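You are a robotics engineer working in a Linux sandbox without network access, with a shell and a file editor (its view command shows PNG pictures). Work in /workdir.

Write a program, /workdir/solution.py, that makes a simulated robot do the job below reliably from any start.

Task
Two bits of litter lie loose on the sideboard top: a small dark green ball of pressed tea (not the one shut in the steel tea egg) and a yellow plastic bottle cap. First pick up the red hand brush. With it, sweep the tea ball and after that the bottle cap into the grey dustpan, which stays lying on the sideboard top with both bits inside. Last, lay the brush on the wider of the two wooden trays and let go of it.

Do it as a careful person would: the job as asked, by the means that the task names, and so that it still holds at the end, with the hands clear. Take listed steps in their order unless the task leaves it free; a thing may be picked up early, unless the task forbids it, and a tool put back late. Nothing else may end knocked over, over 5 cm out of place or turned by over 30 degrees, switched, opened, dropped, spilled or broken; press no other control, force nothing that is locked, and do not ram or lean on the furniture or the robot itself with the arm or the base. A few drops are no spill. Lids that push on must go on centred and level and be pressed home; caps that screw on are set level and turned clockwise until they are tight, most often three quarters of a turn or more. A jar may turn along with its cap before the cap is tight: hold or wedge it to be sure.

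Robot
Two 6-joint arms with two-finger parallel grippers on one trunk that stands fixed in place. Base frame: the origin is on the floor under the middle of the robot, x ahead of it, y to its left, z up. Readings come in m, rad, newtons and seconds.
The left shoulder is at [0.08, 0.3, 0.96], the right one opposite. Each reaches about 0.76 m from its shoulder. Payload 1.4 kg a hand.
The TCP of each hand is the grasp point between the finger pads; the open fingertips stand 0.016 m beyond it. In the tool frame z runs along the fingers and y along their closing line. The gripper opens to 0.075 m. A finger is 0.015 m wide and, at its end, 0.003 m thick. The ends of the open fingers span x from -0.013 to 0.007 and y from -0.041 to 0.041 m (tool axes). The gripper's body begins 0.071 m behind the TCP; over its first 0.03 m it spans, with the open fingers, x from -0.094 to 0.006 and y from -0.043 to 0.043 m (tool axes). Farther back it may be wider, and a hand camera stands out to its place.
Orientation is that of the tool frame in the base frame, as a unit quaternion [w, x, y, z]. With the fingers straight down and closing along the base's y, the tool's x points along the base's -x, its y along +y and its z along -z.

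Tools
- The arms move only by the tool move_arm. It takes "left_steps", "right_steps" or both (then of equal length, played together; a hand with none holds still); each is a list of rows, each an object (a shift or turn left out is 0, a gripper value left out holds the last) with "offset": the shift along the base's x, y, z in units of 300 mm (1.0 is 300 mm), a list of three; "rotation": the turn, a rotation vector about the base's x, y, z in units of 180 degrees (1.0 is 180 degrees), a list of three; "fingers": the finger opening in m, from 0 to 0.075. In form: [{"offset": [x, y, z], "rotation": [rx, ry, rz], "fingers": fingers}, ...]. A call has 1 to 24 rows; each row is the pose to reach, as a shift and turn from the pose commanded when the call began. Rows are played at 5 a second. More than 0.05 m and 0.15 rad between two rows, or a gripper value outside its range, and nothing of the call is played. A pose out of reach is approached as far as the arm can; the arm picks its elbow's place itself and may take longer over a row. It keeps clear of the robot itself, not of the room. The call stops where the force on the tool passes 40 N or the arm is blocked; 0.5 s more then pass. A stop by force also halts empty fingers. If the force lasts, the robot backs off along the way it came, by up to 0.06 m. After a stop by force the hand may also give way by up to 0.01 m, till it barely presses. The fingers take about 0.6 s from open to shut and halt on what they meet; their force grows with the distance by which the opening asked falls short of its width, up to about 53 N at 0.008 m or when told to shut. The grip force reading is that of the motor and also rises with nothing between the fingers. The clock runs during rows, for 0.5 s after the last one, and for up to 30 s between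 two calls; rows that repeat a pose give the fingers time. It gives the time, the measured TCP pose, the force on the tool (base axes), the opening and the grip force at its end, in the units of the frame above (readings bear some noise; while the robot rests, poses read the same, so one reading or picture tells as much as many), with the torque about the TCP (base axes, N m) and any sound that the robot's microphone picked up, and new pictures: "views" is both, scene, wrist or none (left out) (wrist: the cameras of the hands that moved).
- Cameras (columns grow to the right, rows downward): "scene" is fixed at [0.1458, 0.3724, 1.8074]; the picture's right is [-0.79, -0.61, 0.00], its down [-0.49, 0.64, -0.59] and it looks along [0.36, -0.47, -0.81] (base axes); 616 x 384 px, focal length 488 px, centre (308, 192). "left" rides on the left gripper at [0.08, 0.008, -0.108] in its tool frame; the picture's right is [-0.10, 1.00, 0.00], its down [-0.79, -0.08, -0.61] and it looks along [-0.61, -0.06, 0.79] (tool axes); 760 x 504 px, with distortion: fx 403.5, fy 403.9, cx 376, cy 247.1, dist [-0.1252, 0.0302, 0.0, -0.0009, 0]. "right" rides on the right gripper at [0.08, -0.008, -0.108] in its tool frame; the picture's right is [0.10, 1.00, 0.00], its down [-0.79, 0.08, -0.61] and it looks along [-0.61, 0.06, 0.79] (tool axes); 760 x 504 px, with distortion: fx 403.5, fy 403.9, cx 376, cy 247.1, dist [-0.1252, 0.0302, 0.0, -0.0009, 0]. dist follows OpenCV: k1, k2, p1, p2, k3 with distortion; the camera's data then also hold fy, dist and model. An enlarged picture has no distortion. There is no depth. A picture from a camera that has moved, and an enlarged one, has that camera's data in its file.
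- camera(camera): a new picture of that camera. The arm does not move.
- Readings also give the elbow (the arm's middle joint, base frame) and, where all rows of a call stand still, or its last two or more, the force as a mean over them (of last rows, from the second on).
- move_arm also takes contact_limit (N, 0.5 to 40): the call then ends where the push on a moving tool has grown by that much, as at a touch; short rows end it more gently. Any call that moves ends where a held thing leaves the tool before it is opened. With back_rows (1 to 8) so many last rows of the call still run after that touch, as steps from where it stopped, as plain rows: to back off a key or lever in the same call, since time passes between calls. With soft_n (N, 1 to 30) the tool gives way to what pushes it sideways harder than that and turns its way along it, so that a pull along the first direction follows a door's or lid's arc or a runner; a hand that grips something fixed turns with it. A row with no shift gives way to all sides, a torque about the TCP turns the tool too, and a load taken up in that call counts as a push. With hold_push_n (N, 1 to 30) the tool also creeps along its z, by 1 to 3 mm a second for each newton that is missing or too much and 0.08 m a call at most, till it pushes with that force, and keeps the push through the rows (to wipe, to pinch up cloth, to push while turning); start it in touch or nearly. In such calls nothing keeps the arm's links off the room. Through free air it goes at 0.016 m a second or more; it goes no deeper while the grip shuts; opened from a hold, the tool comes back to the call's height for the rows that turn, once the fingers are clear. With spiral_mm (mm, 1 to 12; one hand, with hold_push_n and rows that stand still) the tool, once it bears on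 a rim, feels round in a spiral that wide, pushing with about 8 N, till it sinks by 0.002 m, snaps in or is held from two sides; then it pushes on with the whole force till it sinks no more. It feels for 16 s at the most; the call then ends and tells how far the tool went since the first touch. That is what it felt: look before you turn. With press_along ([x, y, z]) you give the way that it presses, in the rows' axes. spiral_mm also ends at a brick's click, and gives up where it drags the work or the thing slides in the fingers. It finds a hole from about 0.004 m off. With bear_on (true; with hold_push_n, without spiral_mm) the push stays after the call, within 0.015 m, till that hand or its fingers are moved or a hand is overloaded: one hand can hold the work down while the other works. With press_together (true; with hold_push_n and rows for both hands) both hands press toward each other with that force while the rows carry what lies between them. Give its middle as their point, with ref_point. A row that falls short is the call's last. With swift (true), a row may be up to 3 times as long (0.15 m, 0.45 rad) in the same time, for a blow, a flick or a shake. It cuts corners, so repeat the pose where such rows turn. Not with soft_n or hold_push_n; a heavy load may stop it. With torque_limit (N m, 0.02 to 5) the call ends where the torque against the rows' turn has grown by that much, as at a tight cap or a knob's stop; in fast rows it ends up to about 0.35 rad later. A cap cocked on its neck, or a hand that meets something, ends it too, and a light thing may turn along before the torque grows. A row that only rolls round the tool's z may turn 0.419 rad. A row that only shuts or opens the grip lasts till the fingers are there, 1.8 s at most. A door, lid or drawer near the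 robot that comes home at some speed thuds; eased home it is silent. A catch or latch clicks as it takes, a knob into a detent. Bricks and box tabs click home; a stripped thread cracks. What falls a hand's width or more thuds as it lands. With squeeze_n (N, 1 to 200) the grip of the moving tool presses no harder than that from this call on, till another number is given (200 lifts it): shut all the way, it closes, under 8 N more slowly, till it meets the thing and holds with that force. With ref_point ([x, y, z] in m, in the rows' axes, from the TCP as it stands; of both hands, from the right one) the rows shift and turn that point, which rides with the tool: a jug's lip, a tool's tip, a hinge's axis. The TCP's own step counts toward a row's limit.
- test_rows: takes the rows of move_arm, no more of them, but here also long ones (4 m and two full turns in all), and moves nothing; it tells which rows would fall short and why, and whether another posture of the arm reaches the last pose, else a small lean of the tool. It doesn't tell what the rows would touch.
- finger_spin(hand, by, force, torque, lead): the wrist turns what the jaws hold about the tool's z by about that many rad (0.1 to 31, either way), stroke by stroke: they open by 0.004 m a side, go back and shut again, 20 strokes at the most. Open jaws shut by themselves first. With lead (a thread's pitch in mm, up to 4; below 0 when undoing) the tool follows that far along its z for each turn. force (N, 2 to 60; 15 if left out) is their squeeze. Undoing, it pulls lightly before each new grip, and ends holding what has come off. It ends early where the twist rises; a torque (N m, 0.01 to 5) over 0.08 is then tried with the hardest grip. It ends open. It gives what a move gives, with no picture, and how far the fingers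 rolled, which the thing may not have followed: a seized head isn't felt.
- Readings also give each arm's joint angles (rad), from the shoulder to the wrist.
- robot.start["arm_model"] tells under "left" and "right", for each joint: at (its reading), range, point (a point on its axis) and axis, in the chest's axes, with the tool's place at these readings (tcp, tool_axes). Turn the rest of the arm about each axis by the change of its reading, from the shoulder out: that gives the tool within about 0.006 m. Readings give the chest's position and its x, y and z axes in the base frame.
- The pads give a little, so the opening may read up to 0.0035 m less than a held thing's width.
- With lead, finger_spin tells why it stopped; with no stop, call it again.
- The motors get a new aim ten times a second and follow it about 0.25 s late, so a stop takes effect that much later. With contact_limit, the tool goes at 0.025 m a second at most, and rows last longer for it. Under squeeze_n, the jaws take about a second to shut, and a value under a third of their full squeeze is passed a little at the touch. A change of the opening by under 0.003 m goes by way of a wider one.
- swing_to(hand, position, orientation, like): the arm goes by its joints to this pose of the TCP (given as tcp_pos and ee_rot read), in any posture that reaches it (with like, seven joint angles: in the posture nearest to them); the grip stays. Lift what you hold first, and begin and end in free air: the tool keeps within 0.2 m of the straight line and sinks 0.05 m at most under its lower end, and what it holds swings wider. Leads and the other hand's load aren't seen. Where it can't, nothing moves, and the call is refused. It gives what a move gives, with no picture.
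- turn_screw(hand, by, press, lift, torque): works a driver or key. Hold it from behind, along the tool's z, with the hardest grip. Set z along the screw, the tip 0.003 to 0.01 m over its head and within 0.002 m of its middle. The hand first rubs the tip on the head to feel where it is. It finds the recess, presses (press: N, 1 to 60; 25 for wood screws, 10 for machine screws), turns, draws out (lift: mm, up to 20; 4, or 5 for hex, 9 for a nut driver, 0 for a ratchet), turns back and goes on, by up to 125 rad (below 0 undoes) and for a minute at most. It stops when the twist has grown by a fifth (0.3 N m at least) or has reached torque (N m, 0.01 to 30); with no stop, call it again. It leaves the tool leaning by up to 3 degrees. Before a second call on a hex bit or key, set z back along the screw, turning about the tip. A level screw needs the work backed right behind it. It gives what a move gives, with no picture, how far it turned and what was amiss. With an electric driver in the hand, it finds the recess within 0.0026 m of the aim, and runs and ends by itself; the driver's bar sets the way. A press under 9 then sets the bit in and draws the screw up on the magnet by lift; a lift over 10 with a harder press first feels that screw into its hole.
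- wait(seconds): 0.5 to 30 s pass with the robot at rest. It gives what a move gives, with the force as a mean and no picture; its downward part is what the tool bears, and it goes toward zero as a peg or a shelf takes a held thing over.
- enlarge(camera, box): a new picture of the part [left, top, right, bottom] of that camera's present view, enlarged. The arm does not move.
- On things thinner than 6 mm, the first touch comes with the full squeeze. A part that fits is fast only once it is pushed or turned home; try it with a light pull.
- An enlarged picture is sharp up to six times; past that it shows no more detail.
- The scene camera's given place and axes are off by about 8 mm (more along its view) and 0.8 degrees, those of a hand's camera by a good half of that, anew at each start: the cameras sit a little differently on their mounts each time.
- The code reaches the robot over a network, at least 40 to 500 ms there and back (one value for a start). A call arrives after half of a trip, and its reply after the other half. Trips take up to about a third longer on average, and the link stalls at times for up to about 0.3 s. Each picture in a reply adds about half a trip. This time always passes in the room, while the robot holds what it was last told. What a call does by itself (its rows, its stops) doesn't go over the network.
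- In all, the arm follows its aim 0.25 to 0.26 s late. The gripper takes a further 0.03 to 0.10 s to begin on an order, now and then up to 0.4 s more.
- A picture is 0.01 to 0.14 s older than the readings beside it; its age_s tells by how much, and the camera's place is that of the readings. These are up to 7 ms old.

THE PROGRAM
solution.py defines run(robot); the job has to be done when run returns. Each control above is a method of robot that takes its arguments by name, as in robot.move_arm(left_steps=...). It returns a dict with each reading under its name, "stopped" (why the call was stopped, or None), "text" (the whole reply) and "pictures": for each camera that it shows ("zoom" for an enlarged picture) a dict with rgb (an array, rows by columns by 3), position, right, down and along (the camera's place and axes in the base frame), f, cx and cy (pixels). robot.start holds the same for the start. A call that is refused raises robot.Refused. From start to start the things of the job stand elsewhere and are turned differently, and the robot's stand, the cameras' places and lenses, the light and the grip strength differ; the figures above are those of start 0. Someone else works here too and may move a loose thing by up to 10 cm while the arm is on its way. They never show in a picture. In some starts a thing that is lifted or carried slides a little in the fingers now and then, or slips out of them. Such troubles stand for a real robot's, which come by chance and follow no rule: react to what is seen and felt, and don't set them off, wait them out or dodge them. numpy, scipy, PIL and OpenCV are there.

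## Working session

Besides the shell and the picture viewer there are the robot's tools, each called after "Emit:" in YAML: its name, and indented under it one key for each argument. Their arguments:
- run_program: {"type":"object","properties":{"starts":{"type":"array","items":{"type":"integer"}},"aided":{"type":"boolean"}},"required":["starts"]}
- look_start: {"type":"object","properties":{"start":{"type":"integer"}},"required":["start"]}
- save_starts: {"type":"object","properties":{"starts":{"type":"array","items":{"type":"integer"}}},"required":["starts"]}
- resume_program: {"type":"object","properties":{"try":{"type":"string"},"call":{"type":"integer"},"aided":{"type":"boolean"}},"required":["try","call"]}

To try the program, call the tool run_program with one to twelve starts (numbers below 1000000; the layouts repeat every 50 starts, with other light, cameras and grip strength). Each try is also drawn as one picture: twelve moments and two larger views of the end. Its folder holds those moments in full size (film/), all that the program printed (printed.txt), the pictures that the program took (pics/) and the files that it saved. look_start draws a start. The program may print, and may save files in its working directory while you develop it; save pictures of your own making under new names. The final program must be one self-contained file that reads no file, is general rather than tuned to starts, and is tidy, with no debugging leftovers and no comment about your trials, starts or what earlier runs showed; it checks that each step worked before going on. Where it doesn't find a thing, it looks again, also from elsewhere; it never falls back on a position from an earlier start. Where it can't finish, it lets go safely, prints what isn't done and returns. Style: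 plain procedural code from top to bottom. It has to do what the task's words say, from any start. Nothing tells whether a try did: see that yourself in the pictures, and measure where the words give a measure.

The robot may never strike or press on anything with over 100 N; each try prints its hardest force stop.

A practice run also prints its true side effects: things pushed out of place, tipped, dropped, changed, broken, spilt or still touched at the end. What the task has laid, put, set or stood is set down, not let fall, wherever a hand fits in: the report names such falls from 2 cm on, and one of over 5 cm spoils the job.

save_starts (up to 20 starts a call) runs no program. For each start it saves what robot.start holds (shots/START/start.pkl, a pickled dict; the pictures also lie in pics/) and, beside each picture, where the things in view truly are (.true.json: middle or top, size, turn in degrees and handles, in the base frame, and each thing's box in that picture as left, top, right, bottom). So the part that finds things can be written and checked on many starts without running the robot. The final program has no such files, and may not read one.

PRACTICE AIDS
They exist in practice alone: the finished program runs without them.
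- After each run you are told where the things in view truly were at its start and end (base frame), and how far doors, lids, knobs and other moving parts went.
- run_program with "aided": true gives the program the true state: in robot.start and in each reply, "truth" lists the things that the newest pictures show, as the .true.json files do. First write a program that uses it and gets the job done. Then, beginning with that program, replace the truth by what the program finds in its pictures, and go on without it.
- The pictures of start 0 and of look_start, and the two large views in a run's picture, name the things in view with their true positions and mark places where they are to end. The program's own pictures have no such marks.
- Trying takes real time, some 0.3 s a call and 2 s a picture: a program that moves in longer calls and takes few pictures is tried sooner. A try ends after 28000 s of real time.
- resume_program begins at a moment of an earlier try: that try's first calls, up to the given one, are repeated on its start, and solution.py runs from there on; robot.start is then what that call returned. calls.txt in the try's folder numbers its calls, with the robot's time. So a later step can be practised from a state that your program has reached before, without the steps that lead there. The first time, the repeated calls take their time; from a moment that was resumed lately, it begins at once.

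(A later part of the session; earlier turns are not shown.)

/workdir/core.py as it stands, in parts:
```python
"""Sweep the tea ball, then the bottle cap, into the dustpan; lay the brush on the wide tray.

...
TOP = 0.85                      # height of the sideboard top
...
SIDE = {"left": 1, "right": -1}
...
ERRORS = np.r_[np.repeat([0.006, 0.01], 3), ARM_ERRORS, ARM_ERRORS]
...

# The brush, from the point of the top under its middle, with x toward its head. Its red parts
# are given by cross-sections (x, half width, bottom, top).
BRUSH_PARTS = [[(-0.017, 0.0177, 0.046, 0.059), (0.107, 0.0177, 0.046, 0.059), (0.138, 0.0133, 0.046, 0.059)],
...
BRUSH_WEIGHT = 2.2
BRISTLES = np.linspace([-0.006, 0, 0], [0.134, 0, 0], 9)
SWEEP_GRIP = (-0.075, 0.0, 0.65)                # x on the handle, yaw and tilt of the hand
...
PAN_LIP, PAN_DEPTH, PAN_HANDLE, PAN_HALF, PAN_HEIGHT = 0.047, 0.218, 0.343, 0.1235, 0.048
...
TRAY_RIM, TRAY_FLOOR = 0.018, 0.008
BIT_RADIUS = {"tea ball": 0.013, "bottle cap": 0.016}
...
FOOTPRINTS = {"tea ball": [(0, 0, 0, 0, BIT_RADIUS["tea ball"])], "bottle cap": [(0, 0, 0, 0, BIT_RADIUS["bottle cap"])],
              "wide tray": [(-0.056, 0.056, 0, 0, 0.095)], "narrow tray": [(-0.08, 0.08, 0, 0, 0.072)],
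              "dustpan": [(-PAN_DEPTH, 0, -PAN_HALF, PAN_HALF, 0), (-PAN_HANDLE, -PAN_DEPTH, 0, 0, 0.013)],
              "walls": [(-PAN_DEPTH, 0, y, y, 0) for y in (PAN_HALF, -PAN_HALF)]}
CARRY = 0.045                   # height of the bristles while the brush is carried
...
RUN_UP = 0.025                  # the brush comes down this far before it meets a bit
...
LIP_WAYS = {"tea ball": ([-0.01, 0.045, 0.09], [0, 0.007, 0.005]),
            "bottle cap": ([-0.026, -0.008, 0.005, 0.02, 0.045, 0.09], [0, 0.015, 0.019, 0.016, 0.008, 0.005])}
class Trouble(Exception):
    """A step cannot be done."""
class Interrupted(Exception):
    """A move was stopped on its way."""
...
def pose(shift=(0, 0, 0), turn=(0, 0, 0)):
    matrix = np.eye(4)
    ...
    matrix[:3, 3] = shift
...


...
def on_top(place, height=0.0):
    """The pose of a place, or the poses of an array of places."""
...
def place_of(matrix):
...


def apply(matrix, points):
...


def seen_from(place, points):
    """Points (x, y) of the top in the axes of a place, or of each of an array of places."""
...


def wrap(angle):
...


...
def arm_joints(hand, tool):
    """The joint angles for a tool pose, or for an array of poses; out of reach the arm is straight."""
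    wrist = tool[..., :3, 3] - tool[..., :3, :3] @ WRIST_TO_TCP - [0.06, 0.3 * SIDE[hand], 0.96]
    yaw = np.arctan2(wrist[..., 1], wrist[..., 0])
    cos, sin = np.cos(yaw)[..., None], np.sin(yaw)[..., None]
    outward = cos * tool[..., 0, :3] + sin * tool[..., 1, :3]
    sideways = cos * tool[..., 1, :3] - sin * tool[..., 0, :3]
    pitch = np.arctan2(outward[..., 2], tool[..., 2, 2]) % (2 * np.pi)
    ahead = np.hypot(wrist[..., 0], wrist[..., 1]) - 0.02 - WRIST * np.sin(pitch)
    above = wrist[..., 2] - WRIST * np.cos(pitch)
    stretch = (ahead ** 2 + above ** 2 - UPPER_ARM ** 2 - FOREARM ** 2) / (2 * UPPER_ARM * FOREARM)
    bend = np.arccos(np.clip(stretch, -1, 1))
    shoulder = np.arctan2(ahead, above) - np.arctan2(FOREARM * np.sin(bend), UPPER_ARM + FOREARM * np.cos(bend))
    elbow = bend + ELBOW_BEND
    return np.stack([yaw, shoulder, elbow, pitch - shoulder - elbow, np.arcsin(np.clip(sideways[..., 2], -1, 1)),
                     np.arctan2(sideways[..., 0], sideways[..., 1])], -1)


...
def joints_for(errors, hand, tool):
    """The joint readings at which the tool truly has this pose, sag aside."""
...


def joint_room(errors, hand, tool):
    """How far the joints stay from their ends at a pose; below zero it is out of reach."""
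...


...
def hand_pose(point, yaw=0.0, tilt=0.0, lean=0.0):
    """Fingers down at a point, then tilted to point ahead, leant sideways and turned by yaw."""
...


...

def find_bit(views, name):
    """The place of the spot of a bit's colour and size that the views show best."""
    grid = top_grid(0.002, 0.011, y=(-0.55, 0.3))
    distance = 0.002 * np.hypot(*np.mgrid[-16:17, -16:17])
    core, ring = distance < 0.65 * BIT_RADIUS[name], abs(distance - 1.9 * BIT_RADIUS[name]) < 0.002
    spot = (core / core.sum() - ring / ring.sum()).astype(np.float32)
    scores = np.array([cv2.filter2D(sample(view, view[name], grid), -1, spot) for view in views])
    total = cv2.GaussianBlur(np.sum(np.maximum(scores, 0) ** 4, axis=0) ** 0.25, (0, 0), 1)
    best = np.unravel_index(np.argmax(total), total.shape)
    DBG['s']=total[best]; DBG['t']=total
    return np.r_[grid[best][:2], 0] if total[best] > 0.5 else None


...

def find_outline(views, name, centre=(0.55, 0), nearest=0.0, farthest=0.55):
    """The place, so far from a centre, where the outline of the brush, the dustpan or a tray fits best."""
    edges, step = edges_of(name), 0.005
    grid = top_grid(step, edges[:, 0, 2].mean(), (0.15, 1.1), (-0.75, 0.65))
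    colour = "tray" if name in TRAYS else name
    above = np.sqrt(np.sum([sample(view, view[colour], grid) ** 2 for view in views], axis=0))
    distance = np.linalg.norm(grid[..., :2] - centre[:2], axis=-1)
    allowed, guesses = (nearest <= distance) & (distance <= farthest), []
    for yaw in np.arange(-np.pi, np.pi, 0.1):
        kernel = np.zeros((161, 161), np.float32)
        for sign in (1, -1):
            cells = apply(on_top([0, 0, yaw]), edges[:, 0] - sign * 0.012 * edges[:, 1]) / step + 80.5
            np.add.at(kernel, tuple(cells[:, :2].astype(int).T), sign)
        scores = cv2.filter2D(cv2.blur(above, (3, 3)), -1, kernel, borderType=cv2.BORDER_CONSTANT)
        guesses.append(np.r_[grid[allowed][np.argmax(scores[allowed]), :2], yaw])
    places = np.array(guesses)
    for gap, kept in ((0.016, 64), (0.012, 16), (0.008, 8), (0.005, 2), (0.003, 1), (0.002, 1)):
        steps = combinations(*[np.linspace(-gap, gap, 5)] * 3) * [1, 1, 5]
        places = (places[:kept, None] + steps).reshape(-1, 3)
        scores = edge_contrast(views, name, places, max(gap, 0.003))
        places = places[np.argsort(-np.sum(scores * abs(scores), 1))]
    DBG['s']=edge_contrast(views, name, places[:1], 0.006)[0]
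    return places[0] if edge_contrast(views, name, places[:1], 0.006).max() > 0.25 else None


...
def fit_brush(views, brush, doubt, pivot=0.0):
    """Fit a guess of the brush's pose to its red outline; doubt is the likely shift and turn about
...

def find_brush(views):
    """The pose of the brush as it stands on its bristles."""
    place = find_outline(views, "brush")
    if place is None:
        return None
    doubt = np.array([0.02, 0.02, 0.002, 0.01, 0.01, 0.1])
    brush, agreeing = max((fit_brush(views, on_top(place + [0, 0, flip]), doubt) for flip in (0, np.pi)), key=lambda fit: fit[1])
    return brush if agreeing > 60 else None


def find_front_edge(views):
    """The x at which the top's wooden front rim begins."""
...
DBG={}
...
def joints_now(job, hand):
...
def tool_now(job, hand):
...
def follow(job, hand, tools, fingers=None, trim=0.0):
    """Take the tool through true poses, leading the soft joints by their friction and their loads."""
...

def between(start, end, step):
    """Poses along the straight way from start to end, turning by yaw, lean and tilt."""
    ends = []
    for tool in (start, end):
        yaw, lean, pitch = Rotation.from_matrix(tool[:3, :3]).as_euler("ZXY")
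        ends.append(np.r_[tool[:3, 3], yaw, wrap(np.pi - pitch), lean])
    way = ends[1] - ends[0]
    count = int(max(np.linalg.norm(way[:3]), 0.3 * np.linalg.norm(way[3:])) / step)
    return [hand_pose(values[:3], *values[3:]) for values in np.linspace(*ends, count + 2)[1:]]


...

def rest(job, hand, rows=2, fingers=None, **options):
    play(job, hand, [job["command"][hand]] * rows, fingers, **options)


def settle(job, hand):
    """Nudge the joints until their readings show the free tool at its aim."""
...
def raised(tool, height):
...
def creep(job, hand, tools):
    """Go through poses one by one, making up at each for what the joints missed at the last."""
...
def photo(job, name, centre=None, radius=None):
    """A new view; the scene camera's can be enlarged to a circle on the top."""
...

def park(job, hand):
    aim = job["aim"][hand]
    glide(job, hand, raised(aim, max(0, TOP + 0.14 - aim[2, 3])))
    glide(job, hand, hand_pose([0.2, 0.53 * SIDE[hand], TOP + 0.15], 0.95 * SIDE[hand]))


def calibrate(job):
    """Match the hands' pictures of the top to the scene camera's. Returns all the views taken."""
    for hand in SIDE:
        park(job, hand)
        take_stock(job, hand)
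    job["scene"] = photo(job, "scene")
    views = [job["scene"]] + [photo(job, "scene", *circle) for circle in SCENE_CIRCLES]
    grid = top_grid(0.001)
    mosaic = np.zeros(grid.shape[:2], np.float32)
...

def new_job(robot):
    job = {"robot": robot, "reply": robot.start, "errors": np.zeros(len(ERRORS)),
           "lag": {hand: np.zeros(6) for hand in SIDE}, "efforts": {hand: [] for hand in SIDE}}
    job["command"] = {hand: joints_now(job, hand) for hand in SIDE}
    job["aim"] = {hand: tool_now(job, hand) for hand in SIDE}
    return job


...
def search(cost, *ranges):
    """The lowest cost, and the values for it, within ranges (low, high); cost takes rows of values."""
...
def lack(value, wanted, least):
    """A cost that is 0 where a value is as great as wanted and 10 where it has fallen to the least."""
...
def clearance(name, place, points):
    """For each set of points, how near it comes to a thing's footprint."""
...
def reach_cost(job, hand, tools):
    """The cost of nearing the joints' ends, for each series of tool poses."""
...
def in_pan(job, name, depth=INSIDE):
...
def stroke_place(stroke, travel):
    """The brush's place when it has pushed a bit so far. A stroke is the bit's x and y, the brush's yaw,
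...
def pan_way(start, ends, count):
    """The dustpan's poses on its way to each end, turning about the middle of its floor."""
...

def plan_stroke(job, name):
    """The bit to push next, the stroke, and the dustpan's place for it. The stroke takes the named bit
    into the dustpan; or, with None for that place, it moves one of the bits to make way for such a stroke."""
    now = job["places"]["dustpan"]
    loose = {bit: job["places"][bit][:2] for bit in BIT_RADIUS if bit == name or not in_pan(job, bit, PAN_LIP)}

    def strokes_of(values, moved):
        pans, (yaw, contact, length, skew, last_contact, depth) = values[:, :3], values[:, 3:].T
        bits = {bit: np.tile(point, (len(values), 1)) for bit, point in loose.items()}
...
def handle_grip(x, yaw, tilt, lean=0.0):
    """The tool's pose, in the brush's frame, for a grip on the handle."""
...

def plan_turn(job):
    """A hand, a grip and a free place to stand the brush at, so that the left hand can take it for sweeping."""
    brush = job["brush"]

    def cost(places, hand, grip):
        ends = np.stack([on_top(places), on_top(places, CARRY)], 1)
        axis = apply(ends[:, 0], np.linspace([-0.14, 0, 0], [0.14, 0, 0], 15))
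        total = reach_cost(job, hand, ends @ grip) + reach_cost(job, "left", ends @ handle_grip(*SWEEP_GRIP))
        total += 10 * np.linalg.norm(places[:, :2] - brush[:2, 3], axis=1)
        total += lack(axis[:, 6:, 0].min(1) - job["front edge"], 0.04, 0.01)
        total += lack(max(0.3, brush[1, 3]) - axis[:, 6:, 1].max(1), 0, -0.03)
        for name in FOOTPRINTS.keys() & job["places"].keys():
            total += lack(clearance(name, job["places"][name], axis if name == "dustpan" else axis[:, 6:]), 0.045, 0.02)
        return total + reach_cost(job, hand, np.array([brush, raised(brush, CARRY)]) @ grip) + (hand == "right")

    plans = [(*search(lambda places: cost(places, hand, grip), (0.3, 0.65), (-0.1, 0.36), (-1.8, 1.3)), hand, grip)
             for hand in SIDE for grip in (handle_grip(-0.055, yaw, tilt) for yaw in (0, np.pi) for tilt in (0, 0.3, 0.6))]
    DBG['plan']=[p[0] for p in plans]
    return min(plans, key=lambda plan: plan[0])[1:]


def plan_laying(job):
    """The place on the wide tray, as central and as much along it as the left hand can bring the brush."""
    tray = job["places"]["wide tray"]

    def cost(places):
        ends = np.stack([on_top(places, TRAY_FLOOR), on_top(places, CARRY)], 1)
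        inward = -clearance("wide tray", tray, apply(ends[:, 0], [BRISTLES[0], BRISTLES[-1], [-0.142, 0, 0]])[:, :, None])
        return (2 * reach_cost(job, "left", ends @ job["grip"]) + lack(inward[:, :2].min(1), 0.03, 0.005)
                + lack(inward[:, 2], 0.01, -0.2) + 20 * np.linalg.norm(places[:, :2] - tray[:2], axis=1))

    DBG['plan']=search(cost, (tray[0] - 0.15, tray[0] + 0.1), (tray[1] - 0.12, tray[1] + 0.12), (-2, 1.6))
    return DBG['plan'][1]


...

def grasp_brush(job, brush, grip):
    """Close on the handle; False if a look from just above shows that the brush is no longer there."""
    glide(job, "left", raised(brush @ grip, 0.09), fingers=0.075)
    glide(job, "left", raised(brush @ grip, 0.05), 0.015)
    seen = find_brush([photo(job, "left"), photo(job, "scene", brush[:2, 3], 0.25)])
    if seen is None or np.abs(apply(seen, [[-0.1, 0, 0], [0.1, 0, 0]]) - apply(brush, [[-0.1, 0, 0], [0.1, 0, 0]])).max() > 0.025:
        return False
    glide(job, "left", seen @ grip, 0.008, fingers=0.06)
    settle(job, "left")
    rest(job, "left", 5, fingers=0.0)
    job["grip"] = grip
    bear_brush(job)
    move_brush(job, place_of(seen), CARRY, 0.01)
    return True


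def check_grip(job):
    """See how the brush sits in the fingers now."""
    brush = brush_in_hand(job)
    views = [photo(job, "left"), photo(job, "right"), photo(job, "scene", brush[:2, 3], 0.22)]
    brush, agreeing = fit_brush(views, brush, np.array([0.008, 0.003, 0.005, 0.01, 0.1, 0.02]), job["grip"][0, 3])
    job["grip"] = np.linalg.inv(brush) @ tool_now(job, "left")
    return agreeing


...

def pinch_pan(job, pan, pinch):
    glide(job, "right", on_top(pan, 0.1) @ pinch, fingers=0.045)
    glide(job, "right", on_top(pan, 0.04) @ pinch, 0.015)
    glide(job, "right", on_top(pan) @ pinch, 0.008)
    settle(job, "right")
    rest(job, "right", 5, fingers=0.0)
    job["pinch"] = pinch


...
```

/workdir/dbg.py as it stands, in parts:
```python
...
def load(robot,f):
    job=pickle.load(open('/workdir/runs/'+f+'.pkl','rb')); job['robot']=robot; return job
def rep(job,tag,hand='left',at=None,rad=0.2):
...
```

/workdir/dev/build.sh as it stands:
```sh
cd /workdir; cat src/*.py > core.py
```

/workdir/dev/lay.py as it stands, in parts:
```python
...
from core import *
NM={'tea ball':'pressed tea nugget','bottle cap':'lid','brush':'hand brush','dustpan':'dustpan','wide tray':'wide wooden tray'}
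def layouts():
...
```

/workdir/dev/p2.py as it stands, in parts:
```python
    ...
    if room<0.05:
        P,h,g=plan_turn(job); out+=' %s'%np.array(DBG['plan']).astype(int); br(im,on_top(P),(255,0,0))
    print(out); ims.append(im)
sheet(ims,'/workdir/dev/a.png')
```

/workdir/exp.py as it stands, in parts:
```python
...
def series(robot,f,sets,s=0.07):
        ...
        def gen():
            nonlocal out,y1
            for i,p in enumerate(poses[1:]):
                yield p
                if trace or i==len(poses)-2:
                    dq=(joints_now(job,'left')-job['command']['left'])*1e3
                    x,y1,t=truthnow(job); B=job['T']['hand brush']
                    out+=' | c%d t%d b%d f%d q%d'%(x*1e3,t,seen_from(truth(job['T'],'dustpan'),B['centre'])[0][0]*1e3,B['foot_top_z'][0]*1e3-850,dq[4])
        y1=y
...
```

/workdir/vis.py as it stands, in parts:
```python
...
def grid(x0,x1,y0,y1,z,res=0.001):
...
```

View /workdir/dev/a.png

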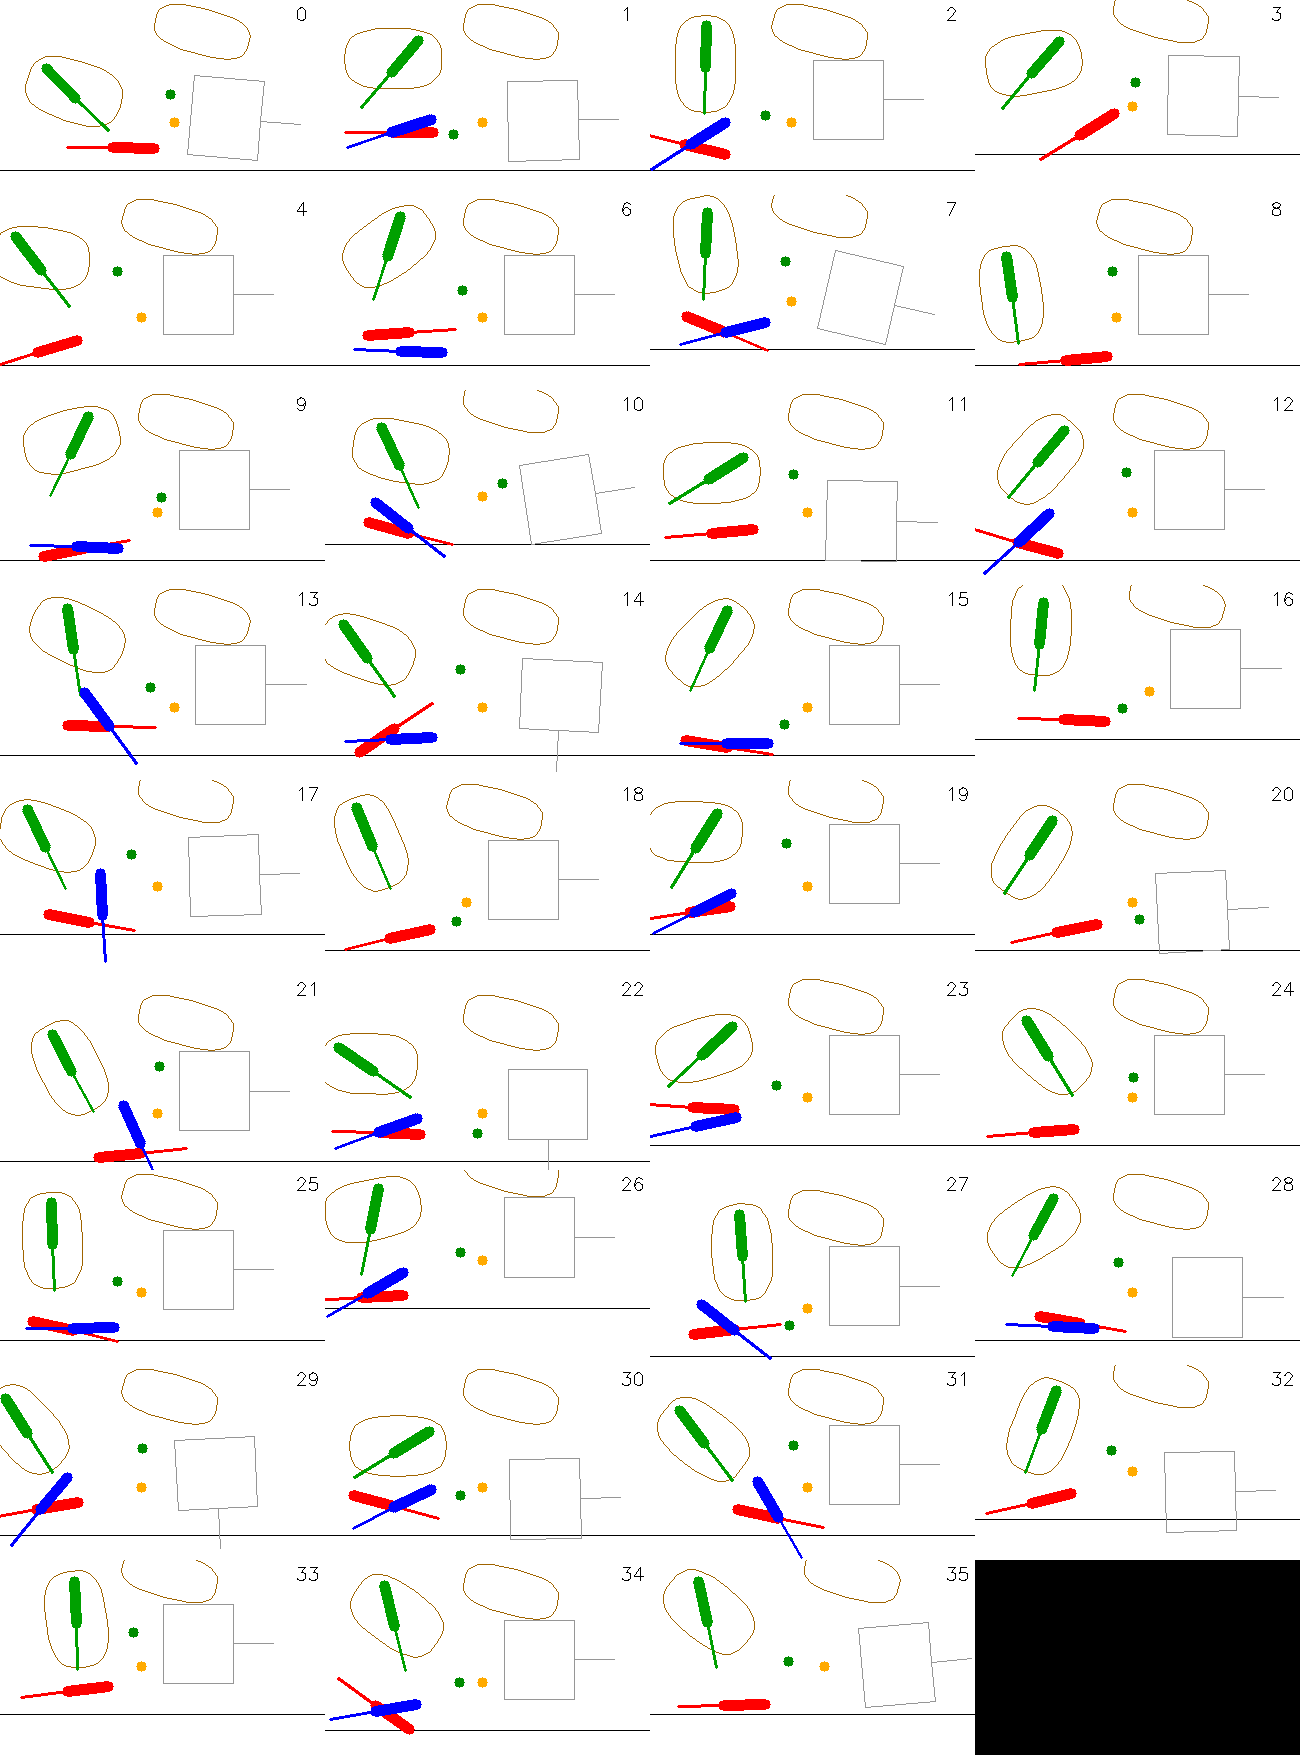

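```bash
cd /workdir; python3 - <<'E'
s=open('src/b_geom.py').read()
s=s.replace("bend = np.arccos(np.clip(stretch, -1, 1))","bend = np.arccos(np.clip(stretch, -1, 1)) - np.maximum(stretch - 1, 0)")
s=s.replace("out of reach the arm is straight.","out of reach the elbow is overstretched.")
open('src/b_geom.py','w').write(s)

s=open('src/f_plan.py').read()
a=s.index('def plan_turn'); b=s.index('def plan_laying')
s=s[:a]+'''def plan_standing(job, grips):
    """A free place to stand the brush at, from which it can be taken for sweeping, and the best grip to get it there."""
    brush = job["brush"]

    def cost(places, grip):
        ends = np.stack([on_top(places), on_top(places, CARRY)], 1)
        axis = apply(ends[:, 0], np.linspace([-0.14, 0, 0], [0.14, 0, 0], 15))
        rolls = [joints_for(job["errors"], "left", end @ grip)[..., 5] for end in (brush, ends[:, 0])]
        total = 10 * np.linalg.norm(places[:, :2] - brush[:2, 3], axis=1) + abs(rolls[1] - rolls[0])
        for tools in (np.array([brush, raised(brush, CARRY)]) @ grip, ends @ grip, ends @ handle_grip(*SWEEP_GRIP)):
            total += reach_cost(job, "left", tools)
        total += lack(axis[:, 6:, 0].min(1) - job["front edge"], 0.06, 0.01)
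        total += lack(max(0.3, brush[1, 3]) - axis[:, 6:, 1].max(1), 0, -0.03)
        for name in FOOTPRINTS.keys() & job["places"].keys():
            total += lack(clearance(name, job["places"][name], axis if name == "dustpan" else axis[:, 6:]), 0.045, 0.02)
        return total

    plans = [(*search(lambda places: cost(places, grip), (0.3, 0.65), (-0.1, 0.36), (-1.8, 1.3)), grip) for grip in grips]
    DBG['plan']=[p[0] for p in plans]
    return min(plans, key=lambda plan: plan[0])[1:]


'''+s[b:]
s+='''

def plan_pinch(job):
    """The tool's pose, in the dustpan's frame, for a pinch on its back wall that leaves room to turn it."""
    pan, cap = job["places"]["dustpan"], job["places"]["bottle cap"]
    poses = np.r_[[on_top(pan, 0.04)], pan_way(pan, np.array([cap[0], min(cap[1] - 0.07, 0), 1.25]), 4)]
    if in_pan(job, "bottle cap", 0):
        poses = poses[:2]
    pinches = [hand_pose([-PAN_DEPTH, y, PAN_HEIGHT - 0.01], -np.pi / 2, tilt) for y in (0.06, -0.06) for tilt in (0.4, 0.2, 0)]
    DBG['plan']=[reach_cost(job, "right", poses @ pinch) for pinch in pinches]
    return min(pinches, key=lambda pinch: reach_cost(job, "right", poses @ pinch))
'''
open('src/f_plan.py','w').write(s)

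s=open('src/d_motion.py').read()
a=s.index('def between'); b=s.index('def rest(')
s=s[:a]+'''def between(start, end, step, pivot=(0, 0, 0)):
    """Poses from start to end, turning by yaw, lean and tilt while a point of the tool frame goes straight."""
    ends = []
    for tool in (start, end):
        yaw, lean, pitch = Rotation.from_matrix(tool[:3, :3]).as_euler("ZXY")
        ends.append(np.r_[apply(tool, pivot)[0], yaw, wrap(np.pi - pitch), lean])
    way = ends[1] - ends[0]
    count = int(max(np.linalg.norm(way[:3]), 0.3 * np.linalg.norm(way[3:])) / step)
    return [hand_pose(values[:3], *values[3:]) @ pose(np.negative(pivot)) for values in np.linspace(*ends, count + 2)[1:]]


def glide(job, hand, tool, step=0.03, fingers=None):
    follow(job, hand, between(job["aim"][hand], tool, step), fingers)


def hop(job, hand, tool, fingers=None):
    """Go to a pose, first rising to its height."""
    above = raised(job["aim"][hand], max(0, tool[2, 3] - job["aim"][hand][2, 3]))
    follow(job, hand, between(job["aim"][hand], above, 0.02) + between(above, tool, 0.03), fingers)


'''+s[b:]
open('src/d_motion.py','w').write(s)

s=open('src/e_survey.py').read()
a=s.index('def park'); b=s.index('def calibrate')
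s=s[:a]+'''def park(job, hand):
    hop(job, hand, hand_pose([0.2, 0.53 * SIDE[hand], TOP + 0.15], 0.95 * SIDE[hand]))


'''+s[b:]
a=s.index('def new_job')
s=s[:a]+'''def spot(job, views, name, reach):
    """Note where the views show a thing, within reach of its last place; False if they do not."""
    last = job["places"].get(name, np.array([0.55, 0, 0]))
    if name in BIT_RADIUS:
        place = find_bit(views, name, last, reach)
    elif name == "brush":
        brush = find_brush(views, last, reach)
        place = None if brush is None else place_of(brush)
        job["brush"] = job.get("brush") if brush is None else brush
    elif name == "narrow tray" and name not in job["places"]:
        place = find_outline(views, name, job["places"]["wide tray"], 0.16, 0.7)
    else:
        place = find_outline(views, name, last, 0, reach)
    if place is not None:
        job["places"][name] = place
    return place is not None


def views_of(job, centre, radius):
    return [photo(job, "scene", centre, radius), photo(job, "left"), photo(job, "right")]


def look(job, *names):
    """Find things anew; for those that do not show, take the left hand elsewhere and look again."""
    for count, lookout in enumerate([None] + SECOND_LOOKOUTS):
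        if lookout:
            x, y, yaw = lookout
            hop(job, "left", on_top([x, y, yaw], 0.08) @ (handle_grip(0, 0, 0.4) if job["grip"] is None else job["grip"]))
        middles = [apply(on_top(job["places"].get(name, (0.55, 0, 0))), [-0.14 * (name == "dustpan"), 0, 0])[0] for name in names]
        centre = np.mean(middles, axis=0)
        radius = max(np.linalg.norm(middle - centre) + (0.14 if name in BIT_RADIUS else 0.25) for name, middle in zip(names, middles))
        views = views_of(job, centre, radius + 0.04 * count)
        names = [name for name in names if not spot(job, views, name, 0.15 * (count + 1) if name in job["places"] else 0.55)]
        if not names:
            return
    raise Trouble("cannot find the " + " or the ".join(names))


def survey(job):
    """Calibrate and find all the things of the job."""
    views = calibrate(job)
    job["front edge"] = find_front_edge(views)
    missing = [name for name in ("brush", "dustpan", "wide tray", *BIT_RADIUS) if not spot(job, views, name, 0.55)]
    if missing:
        look(job, *missing)
    spot(job, views, "narrow tray", 0.7)
    return True
'''
open('src/e_survey.py','w').write(s)

s=open('src/c_vision.py').read()
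s=s.replace('''def find_bit(views, name):
    """The place of the spot of a bit's colour and size that the views show best."""''','''def find_bit(views, name, centre, reach):
    """The place, within reach of a centre, of the spot of a bit's colour and size that the views show best."""''')
s=s.replace('''    best = np.unravel_index(np.argmax(total), total.shape)
''','''    total[np.linalg.norm(grid[..., :2] - centre[:2], axis=-1) > reach] = 0
    best = np.unravel_index(np.argmax(total), total.shape)
''')
s=s.replace("spot = (core","kernel = (core").replace("-1, spot) for","-1, kernel) for")
s=s.replace("centre=(0.55, 0), nearest=0.0, farthest=0.55","centre, nearest, farthest")
s=s.replace('def find_brush(views):','def find_brush(views, centre, reach):').replace('find_outline(views, "brush")','find_outline(views, "brush", centre, 0, reach)')
open('src/c_vision.py','w').write(s)

s=open('src/a_head.py').read()
s=s.replace('''
# The brush, from the point''','''SECOND_LOOKOUTS = [(0.42, 0.1, -0.5), (0.4, -0.03, 0.1), (0.38, 0.3, 0.2), (0.45, 0.18, -1.3)]

# The brush, from the point''')
open('src/a_head.py','w').write(s)
E
cat > src/g_brush.py <<'E'


# ---------------------------------------------------------------- taking the brush and setting it down

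def bear_brush(job, press=0.0):
    """Have the left arm allow for the brush's weight, and press its bristles down."""
    middle, bristles = apply(np.linalg.inv(job["grip"]), [[0.02, 0, 0.05], BRISTLES.mean(0)])
    job["efforts"]["left"] = [(middle, [0, 0, BRUSH_WEIGHT]), (bristles, [0, 0, -press])]


def brush_in_hand(job):
    return tool_now(job, "left") @ np.linalg.inv(job["grip"])


def move_brush(job, place, height, step=0.03):
    pivot = apply(np.linalg.inv(job["grip"]), BRISTLES.mean(0))[0]
    follow(job, "left", between(job["aim"]["left"], on_top(place, height) @ job["grip"], step, pivot))


def lift_brush(job, height=CARRY):
    bear_brush(job)
    move_brush(job, place_of(job["aim"]["left"] @ np.linalg.inv(job["grip"])), height, 0.012)
    settle(job, "left")


def check_grip(job):
    """See how the brush sits in the fingers now. Returns the views."""
    views = views_of(job, apply(brush_in_hand(job), [0.03, 0, 0])[0], 0.2)
    doubt = np.array([0.008, 0.003, 0.005, 0.01, 0.1, 0.02])
    brush, agreeing = fit_brush(views, brush_in_hand(job), doubt, job["grip"][0, 3])
    DBG['agree']=agreeing
    if job["reply"]["left_width"] < 0.012 or agreeing < 60:
        raise Interrupted("the brush is not in the hand as it was")
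    job["grip"], job["brush"], job["places"]["brush"] = np.linalg.inv(brush) @ tool_now(job, "left"), brush, place_of(brush)
    return views


def grasp_brush(job, grip):
    """Close on the handle and lift; False if a look from just above shows that the brush has moved."""
    brush, ends = job["brush"], [[-0.1, 0, 0], [0.1, 0, 0]]
    hop(job, "left", raised(brush @ grip, 0.08), fingers=0.075)
    glide(job, "left", raised(brush @ grip, 0.045), 0.015)
    if not spot(job, views_of(job, brush[:2, 3], 0.25), "brush", 0.15) or abs(apply(job["brush"] - brush, ends)).max() > 0.02:
        return False
    glide(job, "left", job["brush"] @ grip, 0.008, fingers=0.06)
    settle(job, "left")
    rest(job, "left", 5, fingers=0.0)
    job["grip"] = grip
    lift_brush(job)
    check_grip(job)
    return True


def let_go(job, hand):
    """Open a hand and take it up."""
    job["efforts"][hand] = []
    rest(job, hand, 4, fingers=0.06 if hand == "left" else 0.035)
    job["grip" if hand == "left" else "pinch"] = None
    glide(job, hand, raised(job["aim"][hand], 0.07), 0.012)


def stand_brush(job, place, height):
    """Set the brush on its bristles and let go of it."""
    move_brush(job, place, height + 0.012, 0.012)
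    settle(job, "left")
    job["efforts"]["left"] = []
    move_brush(job, place, height, 0.004)
    let_go(job, "left")


def take_brush(job):
    """Get the brush into the sweeping grip. If it is out of reach for that, turn it with another grip first."""
    if job["grip"] is None:
        look(job, "brush")
        job["sweeping"] = joint_room(job["errors"], "left", raised(job["brush"], 0.03) @ handle_grip(*SWEEP_GRIP)) > 0
        grips = [handle_grip(-0.055, yaw, tilt) for yaw in (0, np.pi) for tilt in (0, 0.3, -0.3, 0.6)]
        if not grasp_brush(job, handle_grip(*SWEEP_GRIP) if job["sweeping"] else plan_standing(job, grips)[1]):
            return False
    if not job["sweeping"]:
        views = views_of(job, job["places"]["brush"], 0.4)
        for name in ("wide tray", *BIT_RADIUS):
            spot(job, views, name, 0.15)
        place = plan_standing(job, [job["grip"]])[0]
        move_brush(job, place, CARRY)
        check_grip(job)
        stand_brush(job, place, 0)
    return job["sweeping"]


def lay_brush(job):
    """Stand the brush on the wide tray; True once it is seen there."""
    if job["grip"] is None:
        look(job, "brush", "wide tray")
        if clearance("wide tray", job["places"]["wide tray"], apply(job["brush"], BRISTLES)[:, None]).max() < 0.005:
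            return True
    if not take_brush(job):
        return False
    lift_brush(job, CARRY + 0.01)
    move_brush(job, (0.46, 0.08, 0.4), CARRY + 0.01)
    look(job, "wide tray")
    tray, place = job["places"]["wide tray"], plan_laying(job)
    move_brush(job, place, CARRY)
    spot(job, check_grip(job), "wide tray", 0.15)
    if np.linalg.norm((job["places"]["wide tray"] - tray)[:2]) < 0.02:
        stand_brush(job, place, TRAY_FLOOR)
        hop(job, "left", hand_pose([0.42, 0.25, TOP + 0.17], 0, 0.5))
    return False
E
cat > src/h_pan.py <<'E'


# ---------------------------------------------------------------- steadying the dustpan

def press_pan(job, force):
    middle = apply(np.linalg.inv(job["pinch"]), [-PAN_DEPTH / 2, 0, 0])
    job["efforts"]["right"] = [(middle, [0, 0, -force])]
    follow(job, "right", [job["aim"]["right"]] * 2)


def pinch_pan(job):
    """Pinch the dustpan's back wall; False if a look from just above shows that it has moved."""
    look(job, "dustpan")
    pan, pinch = job["places"]["dustpan"], plan_pinch(job)
    hop(job, "right", on_top(pan, 0.1) @ pinch, fingers=0.045)
    glide(job, "right", on_top(pan, 0.045) @ pinch, 0.015)
    look(job, "dustpan")
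    if abs((on_top(job["places"]["dustpan"]) - on_top(pan)) @ pinch)[:3, 3].max() > 0.02:
        return False
    pan = job["places"]["dustpan"]
    job.setdefault("pan home", pan)
    glide(job, "right", on_top(pan, 0.035) @ pinch, 0.01)
    glide(job, "right", on_top(pan) @ pinch, 0.008)
    settle(job, "right")
    rest(job, "right", 5, fingers=0.0)
    job["pinch"] = pinch
    if not 0.001 < job["reply"]["right_width"] < 0.008:
        let_go(job, "right")
        return False
    press_pan(job, 3)
    return True


def slide_pan(job, pan):
    way = pan - job["places"]["dustpan"]
    press_pan(job, 1)
    follow(job, "right", pan_way(job["places"]["dustpan"], pan, 3 + int(np.linalg.norm(way * [100, 100, 25]))) @ job["pinch"])
    settle(job, "right")
    job["places"]["dustpan"] = place_of(tool_now(job, "right") @ np.linalg.inv(job["pinch"]))


def leave_pan(job):
    """Slide the dustpan back to where it lay and let go; True once it is seen there."""
    if job["pinch"] is None:
        look(job, "dustpan")
        if np.linalg.norm((job["places"]["dustpan"] - job["pan home"]) * [1, 1, 0.17]) < 0.03:
            return True
        if not pinch_pan(job):
            return False
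    slide_pan(job, job["pan home"])
    press_pan(job, 0)
    let_go(job, "right")
    return False


# ---------------------------------------------------------------- sweeping

def make_stroke(job, name, stroke):
    """Push a bit with the bristles, unless a look from just above shows that it has moved."""
    start, length = stroke_place(stroke, -RUN_UP), abs(stroke[4])
    move_brush(job, start, CARRY)
    settle(job, "left")
    spot(job, check_grip(job), name, 0.15)
    if np.linalg.norm(job["places"][name][:2] - stroke[:2]) > 0.012:
        return
    pan = job["places"]["dustpan"]
    lip_way = LIP_WAYS["tea ball" if in_pan(job, name, -0.005) else name]

    def tool_at(travel):
        place = stroke_place(stroke, travel)
        (x,), (y,) = seen_from(pan, apply(on_top(place), [stroke[3], 0, 0]))
        return on_top(place, np.interp(-x, *lip_way) * (abs(y) < PAN_HALF)) @ job["grip"]

    glide(job, "left", raised(tool_at(-RUN_UP), 0.012), 0.012)
    settle(job, "left")
    bear_brush(job, 0.7)
    glide(job, "left", tool_at(-RUN_UP), 0.005)
    creep(job, "left", map(tool_at, np.linspace(-RUN_UP, length, int((length + RUN_UP) / 0.008))[1:]))
    bear_brush(job)
    glide(job, "left", raised(tool_at(length - 0.015), 0.005), 0.008)
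    lift_brush(job, CARRY + 0.01)
    move_brush(job, stroke_place(stroke, max(length - 0.13, 0)), CARRY + 0.01)


def sweep_in(job, name):
    """Make the next move toward getting a bit into the dustpan; True once it is seen there."""
    if not take_brush(job) or (job["pinch"] is None and not pinch_pan(job)):
        return False
    look(job, *BIT_RADIUS)
    if in_pan(job, name):
        return True
    moved, stroke, pan = plan_stroke(job, name)
    if pan is not None and (pan != job["places"]["dustpan"]).any():
        slide_pan(job, pan)
        press_pan(job, 3)
    make_stroke(job, moved, stroke)
    return False
E
cat > src/i_run.py <<'E'


# ---------------------------------------------------------------- the job

def recover(job):
    """After a move was stopped, get the left hand back into free air."""
    if job["grip"] is None or job["reply"]["left_width"] < 0.012:
        let_go(job, "left")
    else:
        lift_brush(job)


def see_through(job, step, *arguments):
    """Repeat a step until it finds its work done."""
    stopped = False
    for _ in range(10):
        try:
            if stopped:
                recover(job)
            stopped = False
            if step(job, *arguments):
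                return
        except Interrupted as why:
            print("Stopped:", why)
            stopped = True
    raise Trouble("ten attempts did not do it")


def new_job(robot):
    job = {"robot": robot, "reply": robot.start, "errors": np.zeros(len(ERRORS)), "places": {}, "grip": None, "pinch": None,
           "lag": {hand: np.zeros(6) for hand in SIDE}, "efforts": {hand: [] for hand in SIDE}}
    job["command"] = {hand: joints_now(job, hand) for hand in SIDE}
    job["aim"] = {hand: tool_now(job, hand) for hand in SIDE}
    return job


def run(robot):
    job = new_job(robot)
    steps = [("find the things", survey), ("pick up the brush", take_brush),
             ("sweep the tea ball in", sweep_in, "tea ball"), ("sweep the bottle cap in", sweep_in, "bottle cap"),
             ("leave the dustpan where it lay", leave_pan), ("lay the brush on the wide tray", lay_brush)]
    for count, (_, *step) in enumerate(steps):
        try:
            see_through(job, *step)
        except (Trouble, robot.Refused) as why:
            print(f"Giving up, as {why}. Not done: {'; '.join(step[0] for step in steps[count:])}.")
            return
    print("Done.")
E
cat > dbg2.py <<'E'
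"""dev wrapper: traces the steps, with the truth if there is one"""
import sys,pickle,time; sys.path.insert(0,'/workdir')
import core
from core import *
np.set_printoptions(suppress=True,precision=0,linewidth=200)
NM={'tea ball':'pressed tea nugget','bottle cap':'lid','brush':'hand brush','dustpan':'dustpan','wide tray':'wide wooden tray'}
S={'T':{},'n':0,'depth':0,'t':0}
def truth(name):
    t=S['T'][NM[name]]; p=np.r_[t['centre'][:2],np.radians(t['yaw'])]
    if name=='dustpan': p[:2]+=0.1715*np.array([np.cos(p[2]),np.sin(p[2])])
    return p
def f(p): return '(%d %d %d)'%tuple(np.round([p[0]*1e3,p[1]*1e3,np.degrees(wrap(p[2]))]))
class Spy:
    def __init__(s,r): s.r=r; s.start=r.start; s.Refused=r.Refused
    def __getattr__(s,k):
        def call(**a):
            S['n']+=1; rep=getattr(s.r,k)(**a)
            S['T'].update({t['name']:t for t in rep.get('truth') or []}); S['t']=rep.get('time',S['t'])
            if rep.get('stopped') or 'out of reach' in rep['text'] or rep.get('sound'): say('!!',k,rep.get('stopped'),rep.get('sound'),rep['text'][:160].replace('\n',' '))
            return rep
        return call
def say(*a): print('%3d'%S['n']+' '*S['depth'],*a)
def gripstr(g):
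    yaw,lean,p=Rotation.from_matrix(g[:3,:3]).as_euler('ZXY'); return '%s y%d t%d l%d'%(g[:3,3]*1e3,*np.degrees([yaw,wrap(np.pi-p),lean]).round())
def wrapf(name,before=None,after=None):
    fn=getattr(core,name)
    def g(job,*a,**k):
        if before: before(job,*a,**k)
        S['depth']+=1
        try: r=fn(job,*a,**k)
        finally: S['depth']-=1
        if after: after(job,r,*a,**k)
        return r
    setattr(core,name,g)
def save(job): pickle.dump({k:v for k,v in job.items() if k!='robot'},open('j%d.pkl'%S['n'],'wb'))
def step(name):
    def b(job,*a): say(name.upper(),*a); save(job)
    wrapf(name,b)
def spotted(job,r,views,name,reach):
    s='%s %s'%(name,f(job['places'][name]) if r else 'NOT SEEN')+' s%s'%(np.array(DBG['s'])*100).round()
    if NM.get(name) in S['T']:
        t=S['T'][NM[name]]; s+=' err %s'%f((job['places'][name]-truth(name))*[1,1,name not in BIT_RADIUS]) if r else ' true %s'%f(truth(name))
        s+=' tilt%d f%d'%(t['tilt'],round(t['foot_top_z'][0]*1e3-850))
    if name in BIT_RADIUS and r and 'dustpan' in job['places']: s+=' pan %s'%(np.ravel(seen_from(job['places']['dustpan'],job['places'][name]))*1e3)
    say(s)
def checked(job,r):
    s='grip %s w%.1f agree %d h%d'%(gripstr(job['grip']),job['reply']['left_width']*1e3,DBG['agree'],apply(job['brush'],BRISTLES)[:,2].min()*1e3-850)
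    if 'hand brush' in S['T']:
        t=S['T']['hand brush']; s+=' true f%d t%d err %s'%(round(t['foot_top_z'][0]*1e3-850),t['tilt'],(apply(job['brush'],[0,0,.039])[0]-t['centre'])*1e3)
        if job['pinch'] is not None: s+=' panerr '+f(job['places']['dustpan']-truth('dustpan'))
    say(s)
def install():
    for n in('survey','sweep_in','leave_pan','lay_brush'): step(n)
    wrapf('spot',after=spotted); wrapf('check_grip',after=checked)
    wrapf('grasp_brush',lambda j,g:(say('grasp',gripstr(g)),save(j))); wrapf('stand_brush',lambda j,p,h:(say('stand',f(p)),save(j)))
    wrapf('pinch_pan',after=lambda j,r:say('pinched',r,'w%.1f'%(j['reply']['right_width']*1e3),gripstr(j['pinch']) if r else ''))
    wrapf('plan_stroke',after=lambda j,r,n:say('plan %.0f'%DBG['plan'][0],r[0],f(r[1]),r[1][3:]*1e3,'pan',r[2] is not None and f(r[2])))
def run(robot):
    install(); t=time.process_time(); core.run(Spy(robot)); say('time %d cpu %d'%(S['t'],time.process_time()-t))
def load(robot,f):
    job=pickle.load(open('/workdir/runs/'+f+'.pkl','rb')); job['robot']=Spy(robot); S['n']=int(f.split('/j')[1]); install(); return job
E
cat > solution.py <<'E'
import sys; sys.path.insert(0,'/workdir')
from dbg2 import run
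E
sed -i "s/P,h,g=plan_turn(job)/P,g=plan_standing(job,[handle_grip(-0.055, yaw, tilt) for yaw in (0, np.pi) for tilt in (0, 0.3, -0.3, 0.6)])/; s/    print(out); ims/    plan_pinch(job); print(out,np.array(DBG['plan']).astype(int)); ims/" dev/p2.py
sh dev/build.sh; cd dev; python3 p2.py | cut -c1-3,22-28,34-
```

```text
 0  lay 1 [  0   0   1   0 137 310]
 1 4 lay 2 [ 3  2  7  3  1  6  1 22] [  0   0   1   0 136 309]
 2 4 lay 0 [ 0 11  0 63  2  0 24  4] [  0   0  98 158 364 661]
 3  lay 1 [  0  12 152 226 471 811]
 4  lay 2 [  0   0  98 158 364 661]
 6 9 lay 1 [  5  90   2 213  65   2 136   7] [  0   0 105 166 377 678]
 7 0 lay 1 [ 4  2  9  7  2  9  2 23] [  0   0  13  78 224 448]
 8  lay 0 [  0   0  98 158 364 661]
 9 3 lay 2 [ 21  44  12 132   4   2  68   7] [  0   0 105 166 377 678]
10 9 lay 2 [ 4 10  7 40  4  7 16 15] [  0   0 104 161 354 626]
11  lay 1 [  0   0   0   0  33 164]
12 6 lay 0 [ 0  5  0 38  0  0 10  3] [  0   0 105 166 377 678]
13 2 lay 3 [ 15 128   7 272 122   8 235   7] [  0   0 124 191 413 727]
14 7 lay 1 [ 76 105  62 295  62   2 181   6] [0 0 0 0 0 3]
15 7 lay 1 [ 0  3  2 25  0  1  5  7] [  0   0 105 166 377 678]
16  lay 2 [   0  132  300  410  748 1194]
17 8 lay 1 [  5  23   8 133  12   7  73  15] [  0  36 162 239 490 836]
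18  lay 0 [  0   0  98 158 364 661]
19 9 lay 3 [ 2  2  7  6  1  6  2 20] [   0  112  269  374  699 1131]
20  lay 0 [  0   0   0   0  65 185]
21 9 lay 0 [110 153  96 361 119   3 295   5] [  0   0   3  16 169 363]
22 1 lay 1 [0 0 0 2 0 0 0 1] [0 0 0 0 0 0]
23 6 lay 1 [ 2 10  1 35  5  2 15  5] [  0   0 105 166 377 678]
24  lay 0 [  0   0 105 166 377 678]
25 7 lay 0 [ 2  2  3 15  2  2  3  6] [  0   0  98 158 364 661]
26 4 lay 4 [13 12 20 33  9 19 16 34] [ 110  282  537  695 1159 1749]
27 0 lay 0 [ 15  35   6 109   2   0  49   2] [  0   0   3  16 169 363]
28 9 lay 1 [  2  31   2 173  13   2 100   7] [  0   0   0   0  96 238]
29  lay 0 [0 0 0 1 0 0 0 6] [1 0 0 0 0 1]
30 0 lay 1 [ 2  5  1 18  4  1  7  7] [  0   0   0   0  17 156]
31 9 lay 0 [ 17 124   5 259 119   9 221   8] [  0   0 105 166 377 678]
32  lay 0 [  0   0   0   0  97 240]
33  lay 0 [   0  105  258  361  681 1108]
34 6 lay 1 [ 17  36   8 198   7   1 108   4] [  0   0 105 166 377 678]
35  lay 1 [  0  10 140 206 427 731]
```

```bash
cd /workdir; sed -i 's/for y in (0.06, -0.06) for tilt in (0.4, 0.2, 0)\]/for y in (0.06, 0.085, -0.06) for tilt in (0.4, 0.6, 0.2)]/' src/f_plan.py; sh dev/build.sh; cd dev; python3 p2.py | grep -E "^(26|16|29|14)"
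```

```text
14 yaw  124 room -1.07 lay 1 0.36 [ 76 105  62 295  62   2 181   6] [ 0  6  0  1 12  0  0  0  0]
16 yaw  -92 room 0.10 lay 2 0.35 [  0   0 132   0   0  74 410 183 748]
26 yaw  -87 room -0.34 lay 4 0.35 [13 12 20 33  9 19 16 34] [ 110    0  282   58    0  185  695  365 1159]
29 yaw  -80 room 0.01 lay 0 0.36 [0 0 0 1 0 0 0 6] [ 1  9  0  3 18  0  0  0  0]
```

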